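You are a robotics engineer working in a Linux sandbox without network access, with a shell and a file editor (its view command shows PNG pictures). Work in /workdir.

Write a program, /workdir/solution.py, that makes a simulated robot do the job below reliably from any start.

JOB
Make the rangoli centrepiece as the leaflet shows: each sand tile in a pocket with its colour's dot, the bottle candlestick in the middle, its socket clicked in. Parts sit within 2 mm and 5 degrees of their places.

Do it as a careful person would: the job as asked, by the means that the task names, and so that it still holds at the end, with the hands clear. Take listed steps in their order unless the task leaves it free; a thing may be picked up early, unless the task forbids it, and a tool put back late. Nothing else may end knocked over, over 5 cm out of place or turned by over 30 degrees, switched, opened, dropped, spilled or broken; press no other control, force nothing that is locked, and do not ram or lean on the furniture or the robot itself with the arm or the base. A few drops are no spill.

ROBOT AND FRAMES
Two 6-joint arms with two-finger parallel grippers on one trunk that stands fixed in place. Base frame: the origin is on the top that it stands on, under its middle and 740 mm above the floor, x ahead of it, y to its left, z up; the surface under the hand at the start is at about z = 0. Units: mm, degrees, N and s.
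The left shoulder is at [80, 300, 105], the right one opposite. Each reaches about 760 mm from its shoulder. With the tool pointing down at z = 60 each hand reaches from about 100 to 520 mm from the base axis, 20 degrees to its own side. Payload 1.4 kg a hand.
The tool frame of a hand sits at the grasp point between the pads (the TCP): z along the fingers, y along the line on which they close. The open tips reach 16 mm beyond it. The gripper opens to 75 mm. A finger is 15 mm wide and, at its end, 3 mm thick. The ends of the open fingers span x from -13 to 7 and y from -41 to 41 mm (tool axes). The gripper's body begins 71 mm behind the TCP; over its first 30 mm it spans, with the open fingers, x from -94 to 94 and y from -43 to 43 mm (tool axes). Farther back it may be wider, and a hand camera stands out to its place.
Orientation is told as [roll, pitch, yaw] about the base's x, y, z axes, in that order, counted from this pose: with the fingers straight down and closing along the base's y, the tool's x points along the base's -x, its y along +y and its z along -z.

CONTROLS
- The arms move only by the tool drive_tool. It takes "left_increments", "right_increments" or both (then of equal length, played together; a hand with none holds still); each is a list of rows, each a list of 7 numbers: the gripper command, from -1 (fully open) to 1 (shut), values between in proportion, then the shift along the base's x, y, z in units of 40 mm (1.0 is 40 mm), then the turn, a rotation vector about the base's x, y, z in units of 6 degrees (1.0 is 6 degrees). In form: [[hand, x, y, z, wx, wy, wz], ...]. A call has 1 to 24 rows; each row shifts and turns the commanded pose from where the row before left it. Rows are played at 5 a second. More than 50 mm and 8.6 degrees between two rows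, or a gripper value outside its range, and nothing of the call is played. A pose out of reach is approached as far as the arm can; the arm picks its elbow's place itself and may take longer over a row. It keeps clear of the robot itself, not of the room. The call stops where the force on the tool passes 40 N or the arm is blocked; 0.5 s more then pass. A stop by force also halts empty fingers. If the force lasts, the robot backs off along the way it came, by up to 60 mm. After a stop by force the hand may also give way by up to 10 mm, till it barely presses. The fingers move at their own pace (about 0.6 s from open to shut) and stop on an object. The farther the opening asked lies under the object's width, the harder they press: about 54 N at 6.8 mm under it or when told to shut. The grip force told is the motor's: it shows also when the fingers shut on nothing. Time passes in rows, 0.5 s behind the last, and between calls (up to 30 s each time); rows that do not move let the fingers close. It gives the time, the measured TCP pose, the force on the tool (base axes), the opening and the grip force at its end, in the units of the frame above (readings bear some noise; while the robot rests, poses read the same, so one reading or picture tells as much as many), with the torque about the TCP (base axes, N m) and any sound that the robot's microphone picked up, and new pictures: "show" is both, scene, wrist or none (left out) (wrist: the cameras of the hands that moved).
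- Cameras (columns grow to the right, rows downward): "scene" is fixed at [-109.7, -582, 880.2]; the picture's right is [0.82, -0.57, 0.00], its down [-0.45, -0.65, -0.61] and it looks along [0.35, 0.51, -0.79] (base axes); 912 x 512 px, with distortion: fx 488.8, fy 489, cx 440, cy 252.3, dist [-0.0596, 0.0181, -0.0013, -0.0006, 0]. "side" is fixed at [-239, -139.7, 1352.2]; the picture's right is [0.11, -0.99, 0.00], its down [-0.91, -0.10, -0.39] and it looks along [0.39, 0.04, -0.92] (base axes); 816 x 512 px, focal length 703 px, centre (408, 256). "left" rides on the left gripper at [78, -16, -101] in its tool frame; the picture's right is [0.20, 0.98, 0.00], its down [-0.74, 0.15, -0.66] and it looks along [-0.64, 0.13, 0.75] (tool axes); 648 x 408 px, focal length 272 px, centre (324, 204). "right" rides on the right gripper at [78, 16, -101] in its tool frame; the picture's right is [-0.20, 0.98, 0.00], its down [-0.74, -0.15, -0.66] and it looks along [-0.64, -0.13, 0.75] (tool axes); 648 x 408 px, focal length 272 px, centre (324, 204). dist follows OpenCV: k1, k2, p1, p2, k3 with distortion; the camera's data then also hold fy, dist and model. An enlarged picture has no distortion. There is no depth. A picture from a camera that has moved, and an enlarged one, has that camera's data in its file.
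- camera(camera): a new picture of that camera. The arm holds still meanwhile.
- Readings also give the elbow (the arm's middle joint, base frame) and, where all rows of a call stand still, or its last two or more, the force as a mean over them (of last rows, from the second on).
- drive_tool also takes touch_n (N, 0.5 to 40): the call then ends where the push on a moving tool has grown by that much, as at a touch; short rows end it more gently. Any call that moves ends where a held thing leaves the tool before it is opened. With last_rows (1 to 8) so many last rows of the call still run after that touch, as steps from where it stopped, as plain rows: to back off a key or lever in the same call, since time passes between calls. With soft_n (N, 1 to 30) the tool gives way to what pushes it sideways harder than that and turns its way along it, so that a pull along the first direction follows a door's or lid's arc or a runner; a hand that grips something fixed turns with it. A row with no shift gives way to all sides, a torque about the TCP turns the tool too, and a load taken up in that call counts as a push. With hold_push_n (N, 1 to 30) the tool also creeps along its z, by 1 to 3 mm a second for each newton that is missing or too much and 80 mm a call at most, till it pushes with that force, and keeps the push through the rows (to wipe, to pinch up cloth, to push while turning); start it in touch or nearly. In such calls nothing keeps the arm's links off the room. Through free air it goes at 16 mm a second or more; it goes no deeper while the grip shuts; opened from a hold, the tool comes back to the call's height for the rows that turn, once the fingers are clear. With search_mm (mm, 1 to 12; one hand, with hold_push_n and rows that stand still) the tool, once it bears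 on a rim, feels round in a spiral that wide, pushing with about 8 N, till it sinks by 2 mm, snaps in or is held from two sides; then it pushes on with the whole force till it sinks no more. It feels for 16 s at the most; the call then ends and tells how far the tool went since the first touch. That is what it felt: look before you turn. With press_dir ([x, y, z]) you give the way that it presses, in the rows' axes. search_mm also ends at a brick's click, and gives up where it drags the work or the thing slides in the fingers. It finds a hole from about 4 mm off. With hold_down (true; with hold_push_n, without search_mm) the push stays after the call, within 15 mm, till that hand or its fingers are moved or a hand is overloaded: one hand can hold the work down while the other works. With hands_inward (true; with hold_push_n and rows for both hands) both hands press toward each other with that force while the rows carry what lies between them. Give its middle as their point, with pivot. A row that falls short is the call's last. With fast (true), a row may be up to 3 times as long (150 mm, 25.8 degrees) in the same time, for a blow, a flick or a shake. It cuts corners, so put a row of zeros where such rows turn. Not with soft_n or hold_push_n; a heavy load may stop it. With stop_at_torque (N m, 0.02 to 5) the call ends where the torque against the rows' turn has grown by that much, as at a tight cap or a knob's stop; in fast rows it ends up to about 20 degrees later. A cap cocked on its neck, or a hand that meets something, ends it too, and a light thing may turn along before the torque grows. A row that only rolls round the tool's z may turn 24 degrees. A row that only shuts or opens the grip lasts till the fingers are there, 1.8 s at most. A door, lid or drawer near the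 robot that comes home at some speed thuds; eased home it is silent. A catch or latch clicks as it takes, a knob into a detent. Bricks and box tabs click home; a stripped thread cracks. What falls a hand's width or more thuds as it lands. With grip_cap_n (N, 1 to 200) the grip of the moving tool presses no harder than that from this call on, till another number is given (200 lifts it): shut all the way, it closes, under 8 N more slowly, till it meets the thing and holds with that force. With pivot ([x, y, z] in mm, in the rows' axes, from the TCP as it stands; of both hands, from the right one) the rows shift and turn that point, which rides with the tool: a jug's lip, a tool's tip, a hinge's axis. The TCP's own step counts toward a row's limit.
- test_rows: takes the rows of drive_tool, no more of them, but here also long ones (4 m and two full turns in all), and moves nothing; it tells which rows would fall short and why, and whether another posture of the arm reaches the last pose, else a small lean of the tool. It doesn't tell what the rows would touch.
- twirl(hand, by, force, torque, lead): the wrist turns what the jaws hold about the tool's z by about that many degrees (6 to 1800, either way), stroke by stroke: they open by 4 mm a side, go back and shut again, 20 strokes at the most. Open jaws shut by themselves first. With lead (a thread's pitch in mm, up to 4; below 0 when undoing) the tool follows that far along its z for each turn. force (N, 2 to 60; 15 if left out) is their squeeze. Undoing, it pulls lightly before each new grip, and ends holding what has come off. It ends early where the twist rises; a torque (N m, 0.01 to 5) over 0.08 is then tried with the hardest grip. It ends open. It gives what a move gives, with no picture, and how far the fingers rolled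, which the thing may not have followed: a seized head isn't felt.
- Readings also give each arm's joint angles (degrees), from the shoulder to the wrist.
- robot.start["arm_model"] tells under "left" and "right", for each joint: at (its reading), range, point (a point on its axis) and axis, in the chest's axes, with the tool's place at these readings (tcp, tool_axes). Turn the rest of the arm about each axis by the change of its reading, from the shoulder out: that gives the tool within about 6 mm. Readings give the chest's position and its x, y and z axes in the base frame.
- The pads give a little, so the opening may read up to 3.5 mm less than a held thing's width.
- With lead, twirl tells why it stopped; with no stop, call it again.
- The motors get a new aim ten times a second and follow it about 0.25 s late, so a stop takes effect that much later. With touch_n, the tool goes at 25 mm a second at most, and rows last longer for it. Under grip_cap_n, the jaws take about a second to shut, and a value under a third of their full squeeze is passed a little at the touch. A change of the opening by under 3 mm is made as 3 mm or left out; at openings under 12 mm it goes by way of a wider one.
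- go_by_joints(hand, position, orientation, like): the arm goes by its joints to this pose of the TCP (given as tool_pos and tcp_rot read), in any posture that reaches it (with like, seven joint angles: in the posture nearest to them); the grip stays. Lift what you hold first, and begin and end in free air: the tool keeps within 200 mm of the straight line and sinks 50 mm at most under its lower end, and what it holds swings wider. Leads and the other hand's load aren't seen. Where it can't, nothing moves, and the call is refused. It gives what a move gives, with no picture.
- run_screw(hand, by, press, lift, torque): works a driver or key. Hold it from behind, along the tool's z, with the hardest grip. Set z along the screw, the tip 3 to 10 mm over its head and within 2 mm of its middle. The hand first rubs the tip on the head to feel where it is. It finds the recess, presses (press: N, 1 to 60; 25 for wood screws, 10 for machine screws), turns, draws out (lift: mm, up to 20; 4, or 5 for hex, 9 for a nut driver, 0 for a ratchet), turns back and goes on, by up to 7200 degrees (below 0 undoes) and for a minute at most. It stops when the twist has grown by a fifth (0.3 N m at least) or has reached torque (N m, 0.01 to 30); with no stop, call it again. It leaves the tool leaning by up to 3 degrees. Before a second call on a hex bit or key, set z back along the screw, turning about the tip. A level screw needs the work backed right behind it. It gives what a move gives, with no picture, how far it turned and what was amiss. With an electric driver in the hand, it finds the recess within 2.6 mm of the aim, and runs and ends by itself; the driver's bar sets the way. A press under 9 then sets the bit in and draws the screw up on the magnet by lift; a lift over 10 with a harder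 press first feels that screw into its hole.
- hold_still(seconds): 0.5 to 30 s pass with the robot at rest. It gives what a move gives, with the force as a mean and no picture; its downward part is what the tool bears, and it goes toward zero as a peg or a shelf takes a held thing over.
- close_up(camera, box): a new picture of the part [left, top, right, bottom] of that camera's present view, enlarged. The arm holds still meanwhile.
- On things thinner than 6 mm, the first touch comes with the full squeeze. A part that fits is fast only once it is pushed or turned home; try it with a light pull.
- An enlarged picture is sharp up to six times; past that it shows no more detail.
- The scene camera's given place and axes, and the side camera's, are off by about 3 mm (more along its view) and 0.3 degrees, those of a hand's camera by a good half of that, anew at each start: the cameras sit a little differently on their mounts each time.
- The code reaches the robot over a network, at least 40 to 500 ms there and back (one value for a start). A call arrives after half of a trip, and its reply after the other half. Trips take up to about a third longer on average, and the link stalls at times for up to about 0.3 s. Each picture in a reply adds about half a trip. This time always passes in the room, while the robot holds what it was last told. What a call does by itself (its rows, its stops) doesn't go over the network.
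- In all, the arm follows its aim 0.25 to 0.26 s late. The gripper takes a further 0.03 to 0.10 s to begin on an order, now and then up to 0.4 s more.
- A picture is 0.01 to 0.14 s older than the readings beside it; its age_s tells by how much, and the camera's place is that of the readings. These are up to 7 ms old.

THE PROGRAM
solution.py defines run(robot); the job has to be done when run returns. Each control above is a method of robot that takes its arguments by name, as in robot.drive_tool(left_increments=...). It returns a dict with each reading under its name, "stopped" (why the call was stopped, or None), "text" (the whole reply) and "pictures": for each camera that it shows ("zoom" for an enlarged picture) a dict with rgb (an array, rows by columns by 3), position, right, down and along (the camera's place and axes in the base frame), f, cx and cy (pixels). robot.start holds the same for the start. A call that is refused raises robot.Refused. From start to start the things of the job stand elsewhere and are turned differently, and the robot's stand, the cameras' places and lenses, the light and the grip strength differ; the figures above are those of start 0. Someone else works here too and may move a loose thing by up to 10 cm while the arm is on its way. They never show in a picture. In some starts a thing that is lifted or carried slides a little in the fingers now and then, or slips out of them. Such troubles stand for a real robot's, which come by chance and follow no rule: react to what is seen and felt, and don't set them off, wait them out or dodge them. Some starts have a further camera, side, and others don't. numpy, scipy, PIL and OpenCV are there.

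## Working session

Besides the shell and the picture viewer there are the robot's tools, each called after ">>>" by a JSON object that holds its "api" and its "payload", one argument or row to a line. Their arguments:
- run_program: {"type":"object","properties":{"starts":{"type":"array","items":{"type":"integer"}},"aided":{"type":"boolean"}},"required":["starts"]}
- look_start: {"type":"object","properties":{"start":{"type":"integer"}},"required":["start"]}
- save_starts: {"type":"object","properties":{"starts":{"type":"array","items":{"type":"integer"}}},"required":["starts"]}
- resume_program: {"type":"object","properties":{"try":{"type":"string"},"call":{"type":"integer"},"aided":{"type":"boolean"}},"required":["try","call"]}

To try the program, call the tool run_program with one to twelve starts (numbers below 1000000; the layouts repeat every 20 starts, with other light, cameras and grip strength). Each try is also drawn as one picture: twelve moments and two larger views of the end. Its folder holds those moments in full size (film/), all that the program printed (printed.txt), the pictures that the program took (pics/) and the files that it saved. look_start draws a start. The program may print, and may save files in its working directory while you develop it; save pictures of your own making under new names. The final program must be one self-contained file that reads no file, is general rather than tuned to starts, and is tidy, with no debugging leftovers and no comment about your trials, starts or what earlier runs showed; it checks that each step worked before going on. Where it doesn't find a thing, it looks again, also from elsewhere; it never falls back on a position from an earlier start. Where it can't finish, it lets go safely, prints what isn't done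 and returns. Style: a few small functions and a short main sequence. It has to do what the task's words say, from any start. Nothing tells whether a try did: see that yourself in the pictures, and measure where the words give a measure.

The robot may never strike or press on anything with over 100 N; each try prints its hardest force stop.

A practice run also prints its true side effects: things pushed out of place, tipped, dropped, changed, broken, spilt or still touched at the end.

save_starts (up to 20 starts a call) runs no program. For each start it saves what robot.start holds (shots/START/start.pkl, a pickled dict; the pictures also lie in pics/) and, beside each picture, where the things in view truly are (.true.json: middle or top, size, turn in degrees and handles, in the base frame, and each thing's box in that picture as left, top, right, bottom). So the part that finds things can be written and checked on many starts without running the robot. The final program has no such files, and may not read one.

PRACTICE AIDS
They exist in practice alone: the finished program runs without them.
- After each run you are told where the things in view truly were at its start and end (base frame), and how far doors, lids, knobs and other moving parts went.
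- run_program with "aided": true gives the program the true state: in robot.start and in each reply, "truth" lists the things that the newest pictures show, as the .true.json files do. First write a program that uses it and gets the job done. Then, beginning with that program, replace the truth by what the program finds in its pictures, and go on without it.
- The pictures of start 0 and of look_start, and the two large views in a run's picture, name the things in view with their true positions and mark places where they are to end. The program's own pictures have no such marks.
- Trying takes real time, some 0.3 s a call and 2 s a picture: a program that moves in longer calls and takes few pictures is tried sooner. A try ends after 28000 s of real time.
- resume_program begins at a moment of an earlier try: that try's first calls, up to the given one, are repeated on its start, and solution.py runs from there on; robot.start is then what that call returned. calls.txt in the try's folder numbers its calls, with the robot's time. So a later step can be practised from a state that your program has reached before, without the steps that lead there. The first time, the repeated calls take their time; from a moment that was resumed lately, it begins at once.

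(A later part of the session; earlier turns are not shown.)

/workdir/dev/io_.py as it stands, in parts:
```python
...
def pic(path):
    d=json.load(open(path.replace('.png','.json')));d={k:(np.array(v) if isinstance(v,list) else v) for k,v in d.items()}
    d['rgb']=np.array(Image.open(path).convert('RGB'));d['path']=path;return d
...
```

View /workdir/v/a.png

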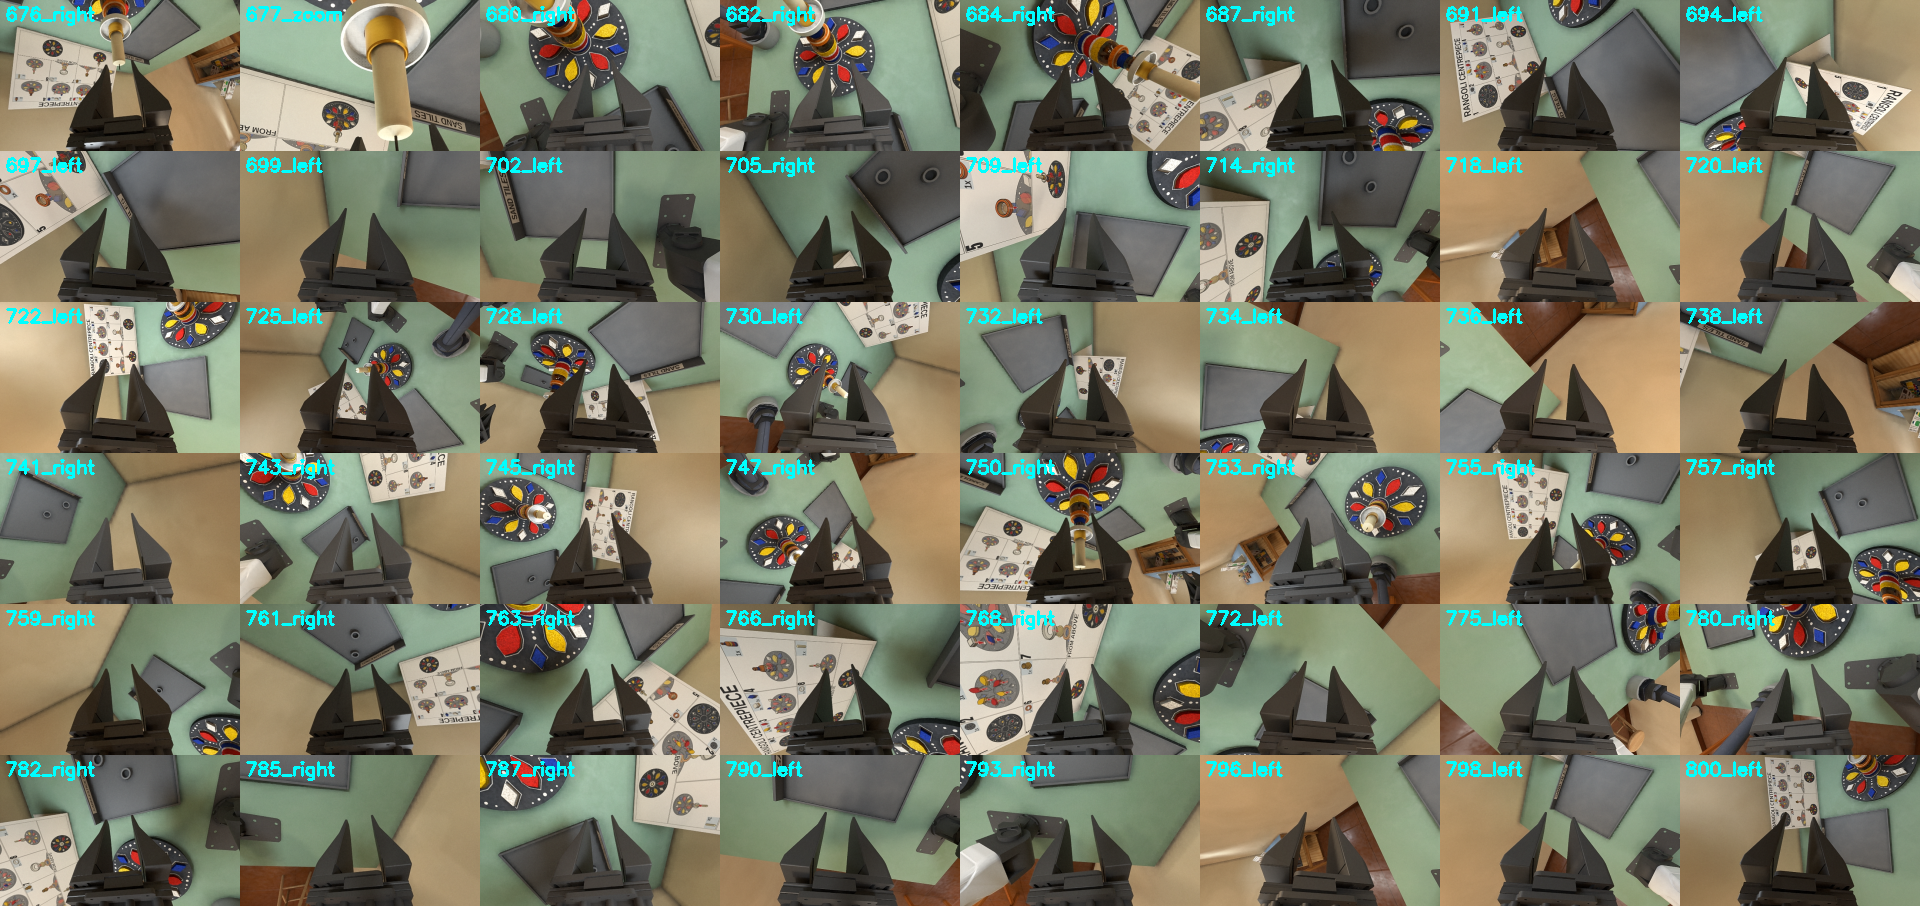

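View /workdir/v/b.png

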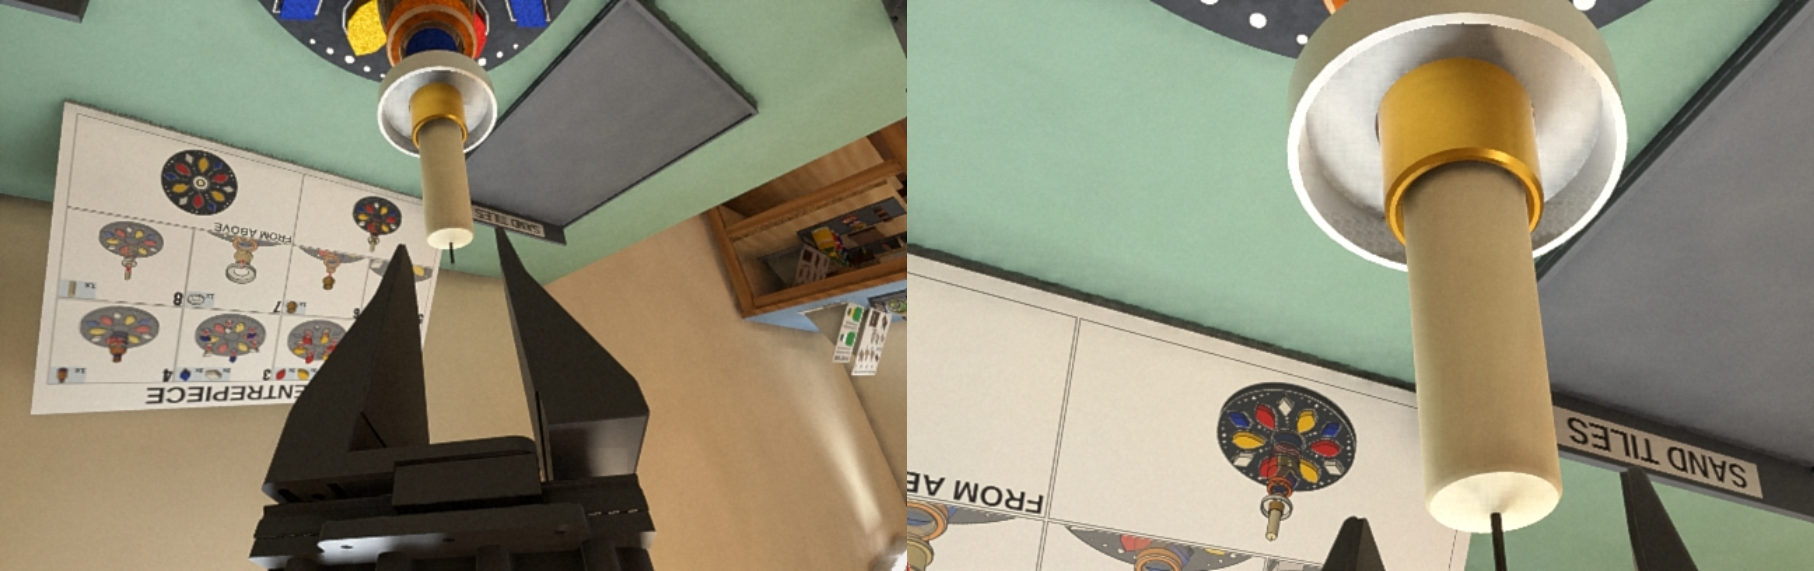

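```bash
cd /workdir/dev; cat io_.py; cat > t67.py <<'E'
from off import *
import pickle
R='/workdir/runs/034_start901/pics/'
def P(n): return pic(R+n+'.png')
names=sorted((os.path.basename(f)[:-4] for f in glob.glob(R+'*.png')),key=lambda n:int(n.split('_')[0]))
print(names[:50])
E
python t67.py; cat ../runs/034_start901/pics/676_right.json
```

```text
import json,glob,os,re,numpy as np
from PIL import Image
def pic(path):
    d=json.load(open(path.replace('.png','.json')));d={k:(np.array(v) if isinstance(v,list) else v) for k,v in d.items()}
    d['rgb']=np.array(Image.open(path).convert('RGB'));d['path']=path;return d
def load(run):
    """list of log entries; entry['pics'] maps camera -> png path"""
    run=sorted(glob.glob(f'/workdir/runs/{run}*'))[0]
    L=[json.loads(l) for l in open(run+'/log.jsonl')]
    nums=sorted({int(os.path.basename(f).split('_')[0]) for f in glob.glob(run+'/pics/*.png')})
    k=0
    for e in L:
        e['pics']={}
        if e['r'].get('cams') and k<len(nums):
            for c in e['r']['cams']: e['pics'][c]=f'{run}/pics/{nums[k]:03d}_{c}.png'
            k+=1
    return L
def proj(p,X):
    D=(np.asarray(X,float)-p['position'])@np.array([p['right'],p['down'],p['along']]).T
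    x,y=D[...,0]/D[...,2],D[...,1]/D[...,2]
    if 'dist' in p:
        k1,k2,p1,p2,k3=p['dist'];r=x*x+y*y;g=1+r*(k1+r*(k2+r*k3))
        x,y=x*g+2*p1*x*y+p2*(r+2*x*x),y*g+p1*(r+2*y*y)+2*p2*x*y
    return np.stack([x*p['f']+p['cx'],y*p.get('fy',p['f'])+p['cy']],-1)
def back(p,uv,z):
    uv=np.asarray(uv,float)
    d=p['along']+((uv[...,0]-p['cx'])/p['f'])[...,None]*p['right']+((uv[...,1]-p['cy'])/p['f'])[...,None]*p['down']
    return p['position']+d*((z-p['position'][2])/d[...,2])[...,None]
['000_scene', '000_left', '000_right', '000_side', '006_left', '009_left', '011_left', '014_left', '017_left', '020_left', '022_left', '025_left', '027_left', '030_left', '034_right', '036_right', '039_right', '041_right', '044_right', '047_right', '049_right', '052_right', '054_right', '057_right', '063_zoom', '065_zoom', '069_zoom', '073_zoom', '080_zoom', '085_zoom', '090_zoom', '094_zoom', '099_zoom', '101_zoom', '104_zoom', '106_zoom', '110_zoom', '115_zoom', '117_zoom', '120_zoom', '123_zoom', '126_zoom', '131_left', '132_zoom', '143_zoom', '144_left', '157_left', '158_zoom', '160_left', '162_zoom']
{"position": [130.2, -180.2, 320.0], "right": [-0.5065, 0.8497, 0.1468], "down": [0.3657, 0.0575, 0.929], "along": [0.781, 0.5241, -0.3399], "f": 271.5, "cx": 324.0, "cy": 204.0, "age_s": 0.041}
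```

>>> {"api": "save_starts", "payload": {
  "starts": [901]
}}

```text
shots/901: start.pkl, pics/000_scene.true.json, pics/000_right.true.json, pics/000_left.true.json, pics/000_side.true.json
```

```bash
cd /workdir/dev; wc -l p*.py; cat p7_job.py
```

```text
  139 p1_geom.py
  164 p2_vis.py
  187 p3_parts.py
  223 p4_find.py
  162 p5_arm.py
   67 p6_plan.py
  547 p7_job.py
   29 p9_dev.py
   14 press.py
 1532 total


# ---------------------------------------------------------------- the bench: what is known, and looking for it

# Swing, shoulder, elbow, wrist turn and roll of the right arm for a first look over the table.
SURVEY = [(-45, -15, 60, -20, 90), (-10, -30, 90, -20, 90), (25, -15, 60, -20, 90), (60, -10, 60, -20, 90),
          (50, -20, 100, 0, 0), (60, -5, 70, 20, -90), (25, -35, 90, 20, -90), (-10, -5, 70, 20, -90),
          (-45, -30, 90, 20, -90), (-20, -25, 100, 0, 0)]
# Each part of the candlestick: its foot's height over the slate's top, and how far it slides down to get there.
STACK = {"bottle": (-6, 6), "ring": (102, 42), "socket": (132, 12), "dish": (148, 22), "candle": (150, 20)}
# How far a part's pose may be off what is known of it: when it rests, was set in, is held, or has slid in the hold.
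RESTING, SET_IN = [3, 3, 1.5, 0.4, 0.4, 4], [1.5, 1.5, 2, 3, 3, 2]
HELD, SLID = [1.2, 0.8, 1.2, 1.2, 2, 2], [5, 1, 4, 1.5, 6, 3]
STEPS = ["petal", "diamond", *STACK]
CANDLESTICK = Shape(CIRCLE, PROFILES["bottle"][:-2] + [(r, z + 138, colour) for r, z, colour in PROFILES["socket"][4:]])
SLATE = prism(circle(0, 0, SLATE_RADIUS), SLATE_TOP)


class Bench:
    """The arms, the slate with its places, the furniture and the parts."""

    def __init__(self, arms):
        self.arms = arms
        self.slate, self.places, self.parts, self.doubts, self.tall = None, [], [], [], []
        self.fixed = np.maximum(165, np.minimum(2.1 * (MAP_POINTS[..., 0] - 465), 300))

    def solids(self, without=()):
        """The parts, the slate and the taller furniture."""
        return ([(SHAPES[part.kind], part.T) for part in self.parts if not any(part is other for other in without)]
                + ([] if self.slate is None else [(SLATE, self.slate @ pose(z=-SLATE_TOP))]) + self.tall)

    def heights(self, without=()):
        return np.maximum(self.fixed, height_map(self.solids(without)))

    def rim(self, z=0, radius=SLATE_RADIUS):
        return apply(self.slate, np.insert(circle(0, 0, radius), 2, z, axis=1))

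    def room_at(self, T, part=None):
        """The room for a hand that takes or sets a part at T; high up on the candlestick, that is not in its way."""
        return Room(self.heights([part] + [p for p in self.parts if p.place and p.kind in STACK and T[2, 3] > 60]))

    def floor(self, point):
        """The height of what a part would stand on there; None off the work area."""
        if norm(point[:2] - self.slate[:2, 3]) < SLATE_RADIUS:
            return SLATE_TOP
        height = np.median(self.fixed[cells(circle(*point[:2], 12))])
        return min(height, TRAY_FLOOR) if height < 20 and self.table[cells(point)] else None

    def wary_room(self):
        """The room with allowance for the tall parts that may stand anywhere."""
        lost = [SHAPES[kind].height + 15 for kind in ("bottle", "candle") if self.missing(kind) > 0]
        return Room(np.maximum(self.heights(), max(lost, default=0)))

    def travel(self, arm, goal, room=None):
        """Take one arm to these motor angles, with the other one out of the way."""
        room = room or Room(self.heights())
        for other in self.arms:
            if other is not arm and np.abs(other.q - other.rest).max() > 5:
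                other.swing(route(other, other.rest, room))
        arm.swing(route(arm, goal, room))

    def aim_at(self, target, arm=None):
        """Bring an arm, by default the nearer one, to where its camera sees the target; gives the arm."""
        arm, room = arm or min(self.arms, key=lambda arm: norm(target - arm_base(arm.hand))), self.wary_room()
        self.travel(arm, viewpoint(arm, target, room), room)
        return arm

    def survey(self):
        room = self.wary_room()
        for arm in self.arms:
            side = SIDE[arm.hand]
            for swing, shoulder, elbow, turn, roll in SURVEY:
                self.travel(arm, np.array([side * swing, shoulder, elbow, 84, side * turn, side * roll]), room)
                yield arm.look()

    def explore(self):
        """Calibrate on the slate, first from high up and then from nearer, and map the table."""
        for arm in self.arms:
            arm.errors = ERROR_MEAN.copy()
        views, sightings, known = list(self.survey()), [], 0
        for arm in self.arms:
            arm.cast = arm.gain = colour_cast([view for view in views if view.arm is arm])
        for wanted in (4, 5):
            for arm in self.arms:
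                for _ in range(wanted):
                    sightings += self.sight_slate(views[known:])
                    known = len(views)
                    if self.slate is None:
                        raise Trouble("the slate was not found")
                    views.append(self.aim_at(self.slate[:3, 3], arm).look(self.rim()))
            self.slate = calibrate(self.arms, sightings, self.slate)
            for view in views:
                view.update()
            self.map_table(views)
            self.places = self.read_places([view for view, _ in sightings])
            self.take_stock(views)
            log('slate', F(between(np.eye(4), self.slate)))
        log('parts', [(p.kind, F(p.T[:3, 3], 0), round(heading(p.T)), round(float(p.score), 2)) for p in self.parts])
        return self

    def map_table(self, views):
        """Note the furniture and the table's extent; walls may stand along its edges."""
        self.green, self.parts = ever_seen(views, "green"), []
        solids, table = furniture(self.green, views), convex(cv2.erode(self.green, np.ones((15, 15)))) > 0
        self.tall = [solid for solid in solids if solid[0].height > 20]
        self.fixed = np.maximum(height_map(solids), leaflet_heights(views, self.green | (height_map(solids) > 0)))
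        self.table = table & (MAP_POINTS[..., 0] > 60) & (MAP_POINTS[..., 0] < 680)
        x, y, _ = MAP_POINTS[table].T
        for arm in self.arms:
            arm.walls = max(x.max(), 680), min(y.min(), -650), max(y.max(), 650)

    def sight_slate(self, views):
        sightings = []
        for view in views:
            S = see_slate([view], self.slate)
            if S is not None:
                self.slate = pose(*S[:2, 3], SLATE_TOP, rz=heading(S)) if self.slate is None else self.slate
                sightings.append((view, inv(view.T) @ S))
        return sightings

    def read_places(self, views):
        """The pockets, each for the colour that its dot shows, and the places of the candlestick's parts."""
        places = []
        for form, colours, first, radius, dot in [("petal", ("yellow", "red"), 0, 70, 74),
                                                  ("diamond", ("white", "blue"), 30, 95, 95)]:
            turns = range(first, 360, 60)
            dots = apply(self.slate, [(dot * cos(turn), dot * sin(turn), -POCKET_DEPTH) for turn in turns])
            votes = [sum(sample(view.mask(colour), view.pixels(dots)).astype(int) for view in views)
                     for colour in colours]
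            places += [SimpleNamespace(kind=f"{colours[k]} {form}", T=pose(rz=turn) @ pose(radius, 0, -POCKET_DEPTH),
                                       slide=POCKET_DEPTH) for turn, k in zip(turns, np.argmax(votes, 0))]
        return places + [SimpleNamespace(kind=kind, T=pose(z=z), slide=slide) for kind, (z, slide) in STACK.items()]

    def missing(self, kind):
        return sum(place.kind == kind for place in self.places) - sum(part.kind == kind for part in self.parts)

    def open_places(self):
        return [place for place in self.places if not any(part.place is place for part in self.parts)]

    def follow_slate(self, S):
        """Take note if the slate, seen at S, has been moved with all that is on it; tells whether it has."""
        if S is None or norm(between(self.slate, S)[[0, 1, 5]] * [1, 1, 2]) < 8 + abs(S[2, 3] - SLATE_TOP):
            return False
        log('SLATE MOVED', F(between(self.slate, S)))
        self.slate = pose(*S[:2, 3], SLATE_TOP, rz=heading(S))
        for part in self.parts:
            part.T = self.slate @ part.place.T if part.place else part.T
        return True

    def is_gone(self, part, views):
        """Whether the pictures that should show the part show neither its colours nor its edges."""
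        others = self.solids([part])
        shares = {view: colour_share(view, part.kind, part.T, others) for view in views}
        views = [view for view in views if shares[view] is not None and view.scale(part.T[:3, 3]) > 1]
        return bool(views) and max(shares[view] for view in views) < 0.15 and fit_edges(
            views, SHAPES[part.kind], part.T, RESTING, 6, others)[1] < 0.5

    def take_stock(self, views):
        """Forget the parts that are gone and add those that are newly seen; tells whether anything has changed."""
        before = self.stock()
        self.follow_slate(see_slate(views[-1:], self.slate))
        for part in [part for part in self.parts if self.is_gone(part, views)]:
            log('gone', part.kind, F(part.T[:3, 3], 0))
            if part.place:
                part.place = None
            else:
                self.forget(part)
        for kind, colours in KEYS:
            sights = [sight for view in views * (self.missing(kind) > 0)
                      for sight in sightings_of(view, kind, colours, self.floor)]
            for sight in sorted(sights, key=lambda sight: -sight.score):
                if self.missing(kind) > 0 and not self.explained(sight):
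                    sight.score = confirm(sight, views, self.tall) * sight.score ** (0.25 * (kind != 'bottle'))
                    (self.parts if sight.score > 0.68 else self.doubts).append(sight)
        return before != self.stock()

    def stock(self):
        return [id(self.slate)] + [(id(part), id(part.place)) for part in self.parts]

    def explained(self, sight):
        return any(explains(part, sight) for part in self.parts)

    def forget(self, part):
        """Strike a part off, and note where to look for it first."""
        self.parts = [other for other in self.parts if other is not part]
        self.doubts += [SimpleNamespace(kind=part.kind, T=pose(*RNG.normal(size=2) * off) @ part.T, score=2 - off / 100)
                        for off in (0, 30, 60)]

    def search(self):
        """Look round till no part is missing: where one may be, then where the table was hidden, then all over."""
        unseen = (self.green == 0) & (self.heights() == 0) & self.table & (MAP_POINTS[..., 0] < 620)
        for attempt in range(30):
            lost = [kind for kind in SHAPES if self.missing(kind) > 0]
            self.doubts = sorted((doubt for doubt in self.doubts if doubt.kind in lost), key=lambda doubt: doubt.score)
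            if not lost:
                return
            if attempt in (12, 24):
                self.take_stock(list(self.survey()))
                continue
            if self.doubts and self.doubts[-1].score > RNG.uniform(0.3, 0.7):
                target = self.doubts.pop().T[:3, 3]
            else:
                target = MAP_POINTS.reshape(-1, 3)[cv2.blur(np.float32(unseen), (15, 15)).argmax()]
            log('search', lost, F(target, 0))
            unseen &= norm(MAP_POINTS - target, axis=2) > 70
            with suppress(Trouble):
                self.take_stock([self.aim_at(np.r_[target[:2], 15]).look()])
        raise Trouble("not found: " + ", ".join(lost))

    def free_spots(self):
        """Level places on the table or a tray with room for any part."""
        heights, reach = self.heights(), disc(41)
        level = (cv2.dilate(heights, reach) == cv2.erode(heights, reach)) & (
            (heights == TRAY_FLOOR) | (cv2.erode(self.green, reach) > 0))
        return np.c_[MAP_POINTS[level][:, :2], heights[level]][::23]

    def lift(self, part):
        """How far a part has to rise to be clear of what it stands in or on."""
        return LIFT + (STACK[part.kind][1] if part.kind in STACK and part.T[2, 3] > 60 else 0)

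    def plan(self, wanted):
        """The best move toward filling one of these places; what lies loose on the slate, or in the way, goes first."""
        def near(parts, T, radius):
            return [[part] for part in parts if norm((part.T - T)[:2, 3]) < radius]

        loose, kinds = [part for part in self.parts if part.place is None], {place.kind for place in wanted}
        due, later = ([part for part in loose if (part.kind in kinds) == now] for now in (True, False))
        later.sort(key=lambda part: norm((part.T - due[0].T)[:2, 3]))
        for parts in near(loose, self.slate, SLATE_RADIUS) + [due] + near(later, due[0].T, 110):
            if options := self.options(parts, parts[0].kind in kinds):
                return min(options, key=lambda move: move.price + RNG.uniform(0, 0.5))
        raise Trouble(f"no arm can bring the {due[0].kind} to its place")

    def options(self, parts, due):
        """Moves of one of these parts: home if they are due, and to a free spot if that is barred or awkward."""
        places = [place for place in self.open_places() if any(place.kind == part.kind for part in parts)]
        room = self.room_at(self.slate @ places[0].T, parts[0] if len(parts) == 1 else None)
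        sets = [(arm, place, holds(arm, place.kind, self.slate @ place.T, room, place.slide + LIFT))
                for place, arm in product(places, self.arms)]
        rooms = [self.room_at(part.T, part) for part in parts]
        for among in (None, range(len(GRASPS[form_of(parts[0].kind)]))):
            takes = [(arm, part, holds(arm, part.kind, part.T, room, self.lift(part), among))
                     for part, room in zip(parts, rooms) for arm in self.arms]
            if any(price < 14 for _, _, take in takes for price, _ in take.values()):
                break
        pairs = [(take, put) for take, put in product(takes, sets)
                 if take[2] and put[2] and take[1].kind == put[1].kind]
        direct = [move for (arm, part, take), (other, place, put) in pairs if due and arm is other
                  for move in moves(arm, part, take, place, put)]
        return direct if any(move.price < 17 for move in direct) else direct + self.detours(pairs)

    def detours(self, pairs):
        """Moves to a free spot from which one arm or the other can bring the part home."""
        room, spots, options = Room(self.heights()), self.free_spots(), []
        for _ in range(1500 * bool(pairs)):
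            (arm, part, take), (other, place, put) = pairs[RNG.integers(len(pairs))]
            ways = norm(spots - part.T[:3, 3], axis=1) + norm(spots - (self.slate @ place.T)[:3, 3], axis=1)
            pick = min(RNG.integers(len(spots), size=8), key=lambda k: ways[k])
            T = pose(*spots[pick], rz=RNG.uniform(0, 360))
            first = moves(arm, part, take, None, holds(arm, part.kind, T, room, LIFT, take))
            then = first and moves(other, part, holds(other, part.kind, T, room, LIFT, put), place, put)
            if then:
                options.append(min(first, key=lambda move: move.price))
                options[-1].price += min(move.price for move in then) + ways[pick] / 100
            if len(options) > 25:
                break
        return options


# ---------------------------------------------------------------- moving a part

def measure_part(bench, arm, part, wide):
    """Find the part's pose anew from a wide picture and an enlarged one; strike it off if they do not show it."""
    others, shape = bench.solids([part]), SHAPES[part.kind]
    T, share = fit_edges([wide], shape, part.T, RESTING, 7, others)
    if share > 0.35:
        T, share = fit_edges([arm.look(corners_of(part.kind, T))], shape, T, [1.5, 1.5, 1.5, 0.4, 0.4, 2], 3, others)
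    log(' at', F(between(part.T, T)), round(share, 2))
    if share < 0.48:
        bench.forget(part)
        raise Trouble(f"the {part.kind} is not where it was")
    part.T = T


def check_seat(bench, arm, part, place):
    """Count the part as placed if it is seen to sit right; the slate in the same picture serves as the mark."""
    wide, others = arm.look(), bench.solids([part])
    S = see_slate([wide], bench.slate)
    goal = (bench.slate if S is None else S) @ place.T
    T, share = fit_edges([arm.look(corners_of(part.kind, goal))], SHAPES[part.kind], goal, SET_IN, 5, others)
    log(' seat', F(between(goal, T)), round(share, 2), S is not None)
    clicked = part.kind == "socket" and "snap" in arm.heard
    if clicked or share < 0.55 and part.kind in STACK and (colour_share(wide, part.kind, goal, others) or 0) > 0.5:
        T = goal
    elif share < 0.55:
        bench.forget(part)
        raise Trouble(f"the {part.kind} is not seen in its place")
    part.T, rise = T, (corners_of(part.kind, T) - corners_of(part.kind, goal))[:, 2]
    if np.abs(rise).max() > 3.5 or norm((T - goal)[:2, 3]) > 3 or tilt(inv(goal) @ T) > 4:
        raise Trouble(f"the {part.kind} does not sit right")
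    part.place, part.T = place, bench.slate @ place.T


def measure_load(arm):
    """Find anew how the part sits in the fingers; between the pads it can slide down, and turn about their line."""
    part, shape = arm.load, SHAPES[arm.load.kind]
    view = arm.look(corners_of(part.kind, arm.tool @ part.held))
    view.T, view.tool = inv(view.tool) @ view.T, np.eye(4)
    T, share = fit_edges([view], shape, part.held, HELD, 6)
    for slide in np.arange(0, min(shape.height / 2, 25), 4) if share < 0.6 else ():
        slid = fit_edges([view], shape, part.held @ pose(z=-slide), SLID, 10)[0]
        slid, found = fit_edges([view], shape, slid, HELD, 3)
        T, share = (slid, found - 0.15) if found - 0.15 > share else (T, share)
    log(' held', F(between(part.held, T)), round(share, 2))
    if share < 0.45:
        raise Trouble(f"the {part.kind} cannot be made out in the fingers")
    part.held = T


def measure_slate(bench, arm):
    """The slate's pose as this camera has it now; once the bottle stands on it, that serves as the mark."""
    S = see_slate([arm.look()], bench.slate)
    log(' slate', S is not None and F(between(bench.slate, S)))
    if bench.follow_slate(S):
        raise Trouble("the slate has been moved")
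    stack = {part.kind: part for part in bench.parts if part.place and part.kind in STACK}
    if arm.load.kind in STACK and stack:
        T = (bench.slate if S is None else S) @ stack["bottle"].place.T
        view = arm.look(apply(T @ pose(z=55), prism(circle(0, 0, 27), 115).skin))
        others = bench.solids([stack["bottle"], stack.get("socket")])
        others.append((SHAPES[arm.load.kind], arm.tool @ arm.load.held))
        shape = CANDLESTICK if "socket" in stack else SHAPES["bottle"]
        B, share = fit_edges([view], shape, T, [3, 3, 2, 0.7, 0.7, 0.1], 5, others)
        log(' bottle', F(between(T, B)), round(share, 2))
        S = B @ inv(stack["bottle"].place.T) if share > 0.5 else None
    if S is None:
        raise Trouble(f"the place for the {arm.load.kind} cannot be made out")
    return S


def let_go(arm, width):
    arm.grip(width + 14)
    arm.load = None
    arm.shift(np.r_[arm.tool[:3, :3] @ STANDOFF[:3, 3], 0, 0, 0])


def approach(bench, move):
    """Bring the hand before the part and measure it: from there, or first from elsewhere if it is hidden from there."""
    arm, part, before = move.arm, move.part, move.grasp.T @ STANDOFF
    arm.opening, part.T = move.grasp.opening, move.start
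    eye = apply(part.T @ before, arm.mount[:3, 3])
    screened = hidden(corners_of(part.kind, part.T), eye, triangles_of(bench.tall)).mean() > 0.3
    if screened:
        bench.aim_at(apply(part.T, [0, 0, SHAPES[part.kind].height + 3]), arm)
    else:
        bench.travel(arm, arm.angles(part.T @ before))
    wide = arm.look()
    if bench.take_stock([wide]):
        raise Trouble("something has been moved")
    measure_part(bench, arm, part, wide)
    barred = price_of(arm, move.grasp, part.T, bench.room_at(part.T, part), pose()) == np.inf
    if barred and norm(between(move.start, part.T)) > 3:
        raise Trouble(f"the {part.kind} needs another grasp")
    if screened:
        bench.travel(arm, arm.angles(part.T @ before))


def pick_up(bench, move):
    """Grip the part and lift it."""
    arm, part, way = move.arm, move.part, move.grasp
    with suppress(Trouble):
        arm.settle(part.T @ way.T @ pose(z=-14), 1.5)
        arm.settle(part.T @ way.T, 0.8)
        log(' grasp', F(between(part.T @ way.T, arm.tool)))
        arm.grip(0)
    bench.forget(part)
    log(' width', arm.width)
    if not (way.width - 5 if way.exact else 17) < arm.width < way.width + (1 if way.exact else 3):
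        let_go(arm, max(way.width, arm.width - 10))
        raise Trouble(f"the fingers missed the {part.kind}")
    arm.load, part.held, part.index = part, inv(arm.tool) @ part.T, move.index
    arm.shift([0, 0, bench.lift(part), 0, 0, 0], 6)
    if part.kind in STACK:
        with suppress(Trouble):
            measure_load(arm)
        arm.shift([0, 0, max(0, part.T[2, 3] + bench.lift(part) - (arm.tool @ part.held)[2, 3]), 0, 0, 0], 6)


def press_home(arm, goal):
    """Lower the held part until it bears; tells whether it is home. The arm's flex hides part of a gap."""
    def home():
        log(' down', F(arm.off(goal)), arm.force)
        return arm.off(goal)[2] + max(arm.force[2] / 7, 1.9) < 3.2

    log(' over', F(arm.off(goal)))
    with suppress(Trouble):
        arm.shift([0, 0, -arm.off(goal)[2] - 4, 0, 0, 0], 3)
        if not home():
            arm.shift(np.r_[-0.7 * arm.off(goal)[:2], -2.5, 0, 0, 0])
    return home()


def slide_home(arm, goal):
    """Lower the held part along the candlestick, in short steps that keep it on the axis; tells whether it is home.

    The bottle tips easily, so only the socket is pressed, till it snaps in, and the ring lightly, which centres it.
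    """
    off, lag, snaps, arm.heard = arm.off(goal), 0, arm.load.kind == "socket", ""
    log(' over', F(off))
    with suppress(Trouble):
        while "snap" not in arm.heard and off[2] > {"socket": -9, "ring": -0.5}.get(arm.load.kind, 2):
            if norm(off[:2]) > 5 or lag > (20 if snaps and off[2] < 7 else 4.5):
                break
            step = np.clip(off[2] - 1, 2, 5)
            arm.shift(np.r_[-0.6 * off[:2], -step, 0, 0, 0], 3)
            lag, off = lag + step + arm.off(goal)[2] - off[2], arm.off(goal)
            log(' step', F(off), arm.force, round(lag, 1), arm.heard)
    return "snap" in arm.heard if snaps else off[2] < 5


def set_in(bench, move):
    """Bring the held part over its place, line it up and press it home.

    A tile that keeps missing is aimed a little short or long, as the camera is least sure along its line of sight.
    """
    arm, part = move.arm, move.part
    above = pose(z=move.place.slide + LIFT) @ move.goal
    bench.travel(arm, arm.angles(above @ inv(part.held)))
    for nudge in (0, 0, -1.5, 1.5):
        measure_load(arm)
        goal = measure_slate(bench, arm) @ inv(bench.slate) @ move.goal
        sight = (goal - arm.tool @ arm.mount)[:2, 3]
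        aim = pose(*nudge * (part.kind in TILES) * sight / norm(sight)) @ goal @ inv(part.held)
        arm.settle(pose(z=move.place.slide + 8) @ aim, 1.5)
        arm.settle(pose(z=move.place.slide + 3) @ aim, 0.6)
        if slide_home(arm, goal) if goal[2, 3] > 60 else press_home(arm, goal):
            return release(bench, arm, goal, move.place)
        arm.shift([0, 0, move.place.slide + 8, 0, 0, 0])
        arm.settle(above @ inv(part.held), 2)
    raise Trouble(f"the {part.kind} does not go into its place")


def set_aside(bench, arm, goal):
    """Stand the held part on a free spot."""
    bench.travel(arm, arm.angles(pose(z=LIFT) @ goal @ inv(arm.load.held)))
    with suppress(Trouble):
        measure_load(arm)
    arm.settle(pose(z=6) @ goal @ inv(arm.load.held), 1.5)
    press_home(arm, goal)
    release(bench, arm, goal, None)


def release(bench, arm, goal, place):
    """Ease any push, let go and look how the part stands."""
    part = arm.load
    if arm.force[2] > 4:
        arm.shift([0, 0, 2, 0, 0, 0])
    let_go(arm, arm.width + 1)
    part.T, bench.doubts = goal, []
    bench.parts.append(part)
    if place:
        check_seat(bench, arm, part, place)
    else:
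        measure_part(bench, arm, part, arm.look())


def carry_out(bench, move):
    """Make a move; till a part is home, the poses tried count against trying them again."""
    arm, part = move.arm, move.part
    log('MOVE', part.kind, arm.hand, F(move.start[:3, 3], 0), '->', 'home' if move.place else 'aside' if move.grasp.exact else 'rough', F(move.goal[:3, 3], 0), round(move.price, 1), move.index, F(arm.angles(move.start @ move.grasp.T), 0), F(arm.angles(move.goal @ move.grasp.T), 0))
    dump(bench)
    move.arm.tried += [move.start @ move.grasp.T, move.goal @ move.grasp.T]
    approach(bench, move)
    pick_up(bench, move)
    if move.place:
        set_in(bench, move)
        move.arm.tried = []
    else:
        set_aside(bench, move.arm, move.goal)


def free_hand(bench, arm):
    """After trouble: note a part that has slipped out, or stand the held one on the nearest free spot."""
    part = arm.load
    arm.grip(0)
    if arm.width < 12:
        part.T, arm.load, bench.doubts = arm.tool @ part.held, None, []
        log('SLIPPED', part.kind, F(part.T[:3, 3], 0), arm.heard)
        return bench.forget(part)
    room = Room(bench.heights())
    for spot in sorted(bench.free_spots(), key=lambda spot: norm(spot - arm.tool[:3, 3])):
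        for _, goal in holds(arm, part.kind, pose(*spot, rz=RNG.uniform(0, 360)), room, LIFT, [part.index]).values():
            return set_aside(bench, arm, goal)
    let_go(arm, arm.width)


# ---------------------------------------------------------------- the job

MOST_STEPS, MOST_REPEATS = 70, 6


def look_again(bench):
    """Check from another side each part that lies at an open place of its kind."""
    for part, place in product(bench.parts, bench.open_places()):
        if part.place is None and part.kind == place.kind and norm((part.T - bench.slate @ place.T)[:2, 3]) < 8:
            with suppress(Trouble):
                check_seat(bench, bench.aim_at(middle_of(part)), part, place)


def next_step(bench):
    """Do the next thing that the leaflet asks for; tells whether all is done."""
    for arm in bench.arms:
        if arm.load:
            free_hand(bench, arm)
    bench.search()
    look_again(bench)
    for step in STEPS:
        if places := [place for place in bench.open_places() if place.kind.endswith(step)]:
            bench.search()
            carry_out(bench, bench.plan(places))
            return False
    bench.take_stock([bench.aim_at(point).look(bench.rim()) for point in bench.rim(20, 80)[::12]])
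    return not bench.open_places()


def run(robot):
    arms, bench, done, troubles = [Arm(robot, hand) for hand in SIDE], None, False, Counter()
    for arm in arms:
        arm.swing([np.r_[arm.q[0], -15, arm.q[2:]], arm.rest])
    for _ in range(MOST_STEPS):
        try:
            bench = bench or Bench(arms).explore()
            dump(bench)
            done = next_step(bench)
        except Exception as trouble:
            log('TROUBLE', trouble, '' if isinstance(trouble, Trouble) else __import__('traceback').format_exc())
            print("Trouble:", trouble)
            troubles[str(trouble)] += 1
        if done or max(troubles.values(), default=0) > MOST_REPEATS:
            break
    if not done:
        print("Not done:", ", ".join(place.kind for place in bench.open_places()) if bench else "all of it")
    for arm in arms if bench else ():
        with suppress(Trouble):
            if arm.load:
                free_hand(bench, arm)
            bench.travel(arm, arm.rest)
```

```bash
cd /workdir/dev; cat p2_vis.py; cat t67.py; cat /workdir/runs/034_start901/printed.txt | head -50
```

```text
# ---------------------------------------------------------------- pictures

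# Greenness, warmth and brightness, each from and to, with the table's green as the standard.
COLOURS = {"green": (0.14, 0.5, -0.2, 0.25, 60, 999), "white": (-0.13, 0.12, -0.12, 0.2, 165, 999),
           "cream": (-0.1, 0.24, 0.13, 0.52, 110, 999), "red": (-1.1, -0.42, 0.45, 1, 55, 999),
           "blue": (-1, -0.1, -1, -0.4, 25, 999), "yellow": (0.25, 1, 0.45, 1, 115, 999),
           "orange": (-0.42, 0.15, 0.35, 1, 70, 999), "brass": (-0.3, 0.55, 0.45, 1, 30, 225),
           "wood": (-0.05, 0.1, 0.42, 0.72, 80, 999), "shade": (-0.05, 0.05, 0, 0.35, 90, 999)}


def bits_of(names):
    return sum(1 << k for k, colour in enumerate(COLOURS) if colour in names.split())


class View:
    """A hand camera's picture; its pose follows the arm's calibration."""

    def __init__(self, arm, picture):
        self.arm, self.rgb, self.width, self.play = arm, picture["rgb"], arm.width, arm.play
        self.f, self.centre = picture["f"], np.array([picture["cx"], picture["cy"]]) - 0.5
        self.q = joints(arm.hand, camera_pose(picture) @ inv(arm.mount))
        self.update()

    def update(self):
        self.tool = true_tool(self.arm.hand, self.arm.errors, self.q, self.play)
        self.T = self.tool @ self.arm.mount @ pose(*self.arm.errors[15:21])

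    @cached_property
    def colours(self):
        return colour_bits(balanced(self))

    def mask(self, colours):
        return (self.colours & bits_of(colours) > 0).astype(np.uint8)

    def pixels(self, points):
        P = apply(inv(self.T), points)
        return P[..., :2] / np.maximum(P[..., 2:], 1) * self.f + self.centre

    def scale(self, points):
        """Pixels per mm at these points."""
        return self.f / np.maximum(apply(inv(self.T), points)[..., 2], 1)

    def ground(self, pixels, z):
        ray = np.insert((pixels - self.centre) / self.f, 2, 1, axis=-1) @ self.T[:3, :3].T
        return self.T[:3, 3] + ray * (z - self.T[2, 3]) / np.minimum(ray[..., 2:], -0.05)

    def contains(self, pixels, border=0):
        return ((pixels >= border) & (pixels <= np.array(self.rgb.shape[1::-1]) - 1 - border)).all(-1)


def camera_pose(picture):
    T = np.eye(4)
    T[:3] = np.transpose([picture[key] for key in ("right", "down", "along", "position")])
    return T


def sample(image, pixels):
    flat = np.clip(pixels, -9, 9999).reshape(len(pixels), -1, 2).astype(np.float32)
    return cv2.remap(image, flat, None, cv2.INTER_LINEAR).reshape(pixels.shape[:-1] + image.shape[2:])


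# ---------------------------------------------------------------- the slate (its frame is on its top face)

SLATE_TOP, SLATE_RADIUS, POCKET_DEPTH = 20, 124, 6
DOTS = np.array([(r * cos(a + turn), r * sin(a + turn), z, size) for turn in range(0, 360, 60) for r, a, z, size in [
    (74, 0, -6.1, 6.5), (95, 30, -6.1, 6.5), (40, 30, 0, 1.5), (48, 30, 0, 2.1), (58, 30, 0, 2.9), (113, 0, 0, 3.4),
    (115, 8, 0, 2.5), (115, -8, 0, 2.5), (117, 15, 0, 1.7), (117, -15, 0, 1.7)]])


def bright_dots(view):
    """Middle and radius, in pixels, of each small bright ellipse."""
    grey = cv2.GaussianBlur(view.rgb.max(2).astype(np.float32), (0, 0), 0.6)
    grey -= cv2.morphologyEx(grey, cv2.MORPH_OPEN, np.ones((int(view.f / 7),) * 2, np.uint8))
    found = []
    for level in (45, 85):
        _, labels, boxes, _ = cv2.connectedComponentsWithStats((grey > level).astype(np.uint8), connectivity=4)
        for label, (x, y, w, h, area) in enumerate(boxes):
            if 3 < area and w * h < 2.5 * area and max(w, h) < view.f / 6 and view.contains(
                    np.array([[x, y], [x + w, y + h]]), 2).all():
                crop = np.s_[y - 1:y + h + 1, x - 1:x + w + 1]
                own = (labels[crop] == label).astype(np.uint8)
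                weight = np.clip((grey[crop] / np.percentile(grey[crop][own > 0], 80) - 0.25) / 0.55, 0, 1)
                m = cv2.moments((weight * cv2.dilate(own, None)).astype(np.float32))
                dot = x - 1 + m["m10"] / m["m00"], y - 1 + m["m01"] / m["m00"], np.sqrt(m["m00"] / np.pi)
                is_ellipse = m["m00"] ** 2 > 10.5 * np.sqrt(max(m["mu20"] * m["mu02"] - m["mu11"] ** 2, 0))
                if is_ellipse and all(np.hypot(dot[0] - u, dot[1] - v) > 2 for u, v, _ in found):
                    found.append(dot)
    return np.reshape(found, (-1, 3))


def dot_radius(view, points, size):
    """Pixels that a level dot's radius comes to."""
    ray = view.T[:3, 3] - points
    return size * view.scale(points) ** 1.5 * np.sqrt(np.abs(ray[:, 2]) / view.f)


def slate_guesses(view, dots):
    """Likely slate poses, by a vote of the dots."""
    points = view.ground(dots[:, :2], SLATE_TOP)
    size = dots[:, 2] / dot_radius(view, points, 1)
    i, j = np.nonzero((np.abs(np.log(size[:, None] / DOTS[:, 3])) < 0.4) & (norm(points, axis=1) < 800)[:, None])
    votes = []
    for turn, scale in product(range(0, 60, 2) if len(i) else (), (0.9, 1, 1.1)):
        middles = points[i, :2] - scale * apply(pose(rz=turn), DOTS[j, :3])[:, :2]
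        count = cKDTree(middles).query_ball_point(middles, 4, return_length=True)
        votes.append((count.max(), *middles[count.argmax()], turn, scale))
    eye = view.T[:3, 3]
    return [pose(*eye + ([x, y, SLATE_TOP] - eye) / scale, rz=turn) for _, x, y, turn, scale in sorted(votes)[:-5:-1]]


def match_slate(views, dots, S, reaches):
    """Refine the slate's pose on ever nearer dots; gives the number of dots matched and the pose."""
    start = S
    for reach in reaches:
        pairs = []
        for view, seen in zip(views, dots):
            points = apply(S, DOTS[:, :3])
            miss, k = cKDTree(seen[:, :2]).query(view.pixels(points))
            ratio = seen[k, 2] / (dot_radius(view, points, DOTS[:, 3]) + 0.3)
            good = (miss < reach * view.scale(points) + 0.4) & (ratio > 0.6) & (ratio < 1.5)
            pairs.append((view, DOTS[good, :3], seen[k[good], :2]))
        count = sum(len(model) for _, model, _ in pairs)
        if count < 6:
            return 0, start
        S = moved(start, least_squares(lambda x: np.concatenate(
            [(view.pixels(apply(moved(start, x), model)) - seen).ravel() for view, model, seen in pairs]
            + [x * 0.03]), between(start, S), loss="cauchy", f_scale=0.3 * max(1, reach), xtol=1e-3).x)
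    return count, S


def see_slate(views, expected=None):
    """The slate's pose as these pictures (all from one place) show it, or None."""
    dots = [np.vstack([bright_dots(view), [-99, -99, 1]]) for view in views]
    count, S = (0, None) if expected is None else match_slate(views, dots, expected, (3, 2, 1, 0.5, 0.4))
    if count < 12:
        fits = [match_slate(views, dots, guess, (5, 4, 3, 2, 1, 0.5)) for guess in slate_guesses(views[0], dots[0])]
        count, S = max([(count + 2, S)] * (count > 0) + [fit for fit in fits if fit[0] > 13] + [(0, None)],
                       key=lambda fit: fit[0])
    if count < 10 or tilt(S) > 12:
        return None
    return S if expected is None else S @ pose(rz=60 * round((heading(expected) - heading(S)) / 60))


def calibrate(arms, sightings, S):
    """Fit the arms' errors and the slate's place to the sightings (view, slate in camera); gives the slate's pose."""
    def misfit(x):
        for arm, errors in zip(arms, x[3:].reshape(len(arms), -1)):
            arm.errors = ERROR_MEAN + ERROR_SPREAD * errors
        slate, out = pose(x[0], x[1], SLATE_TOP, rz=x[2]), [x[3:]]
        for view, seen in sightings:
            view.update()
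            out.append(between(slate, view.T @ seen) / [0.5, 0.5, 0.5, 0.12, 0.12, 0.12] * 200 / max(200, seen[2, 3]))
        return np.concatenate(out)

    x = np.r_[S[:2, 3], heading(S), np.ravel([(arm.errors - ERROR_MEAN) / ERROR_SPREAD for arm in arms])]
    x = least_squares(misfit, x, max_nfev=8, ftol=1e-2, method="trf", x_scale="jac").x
    x = least_squares(misfit, x, loss="soft_l1", f_scale=2, max_nfev=8, ftol=1e-2, x_scale="jac").x
    residues = np.abs(misfit(x))
    log('cal', len(sightings), F(residues[:len(x) - 3].max(), 1), F(np.sort(residues[len(x) - 3:].reshape(-1, 6).max(1))[-4:], 1))
    if residues[:len(x) - 3].max() > 4.5 or (residues[len(x) - 3:].reshape(-1, 6).max(1) > 8).sum() > 2:
        raise Trouble("the slate has not stood still")
    return pose(x[0], x[1], SLATE_TOP, rz=x[2])

from off import *
import pickle
R='/workdir/runs/034_start901/pics/'
def P(n): return pic(R+n+'.png')
names=sorted((os.path.basename(f)[:-4] for f in glob.glob(R+'*.png')),key=lambda n:int(n.split('_')[0]))
print(names[:50])
Trouble: the red petal needs another grasp
Trouble: the blue diamond is not where it was
Trouble: the candle is not seen in its place
Trouble: not found: candle
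Trouble: something has been moved
Trouble: not found: bottle, ring, socket, dish
Trouble: not found: bottle, ring
Trouble: not found: bottle, ring
Trouble: not found: bottle, ring
Trouble: not found: bottle, ring
Trouble: not found: bottle, ring
Trouble: not found: bottle, ring
Trouble: not found: bottle, ring
Not done: red petal, blue diamond, bottle, ring, socket, dish, candle
```

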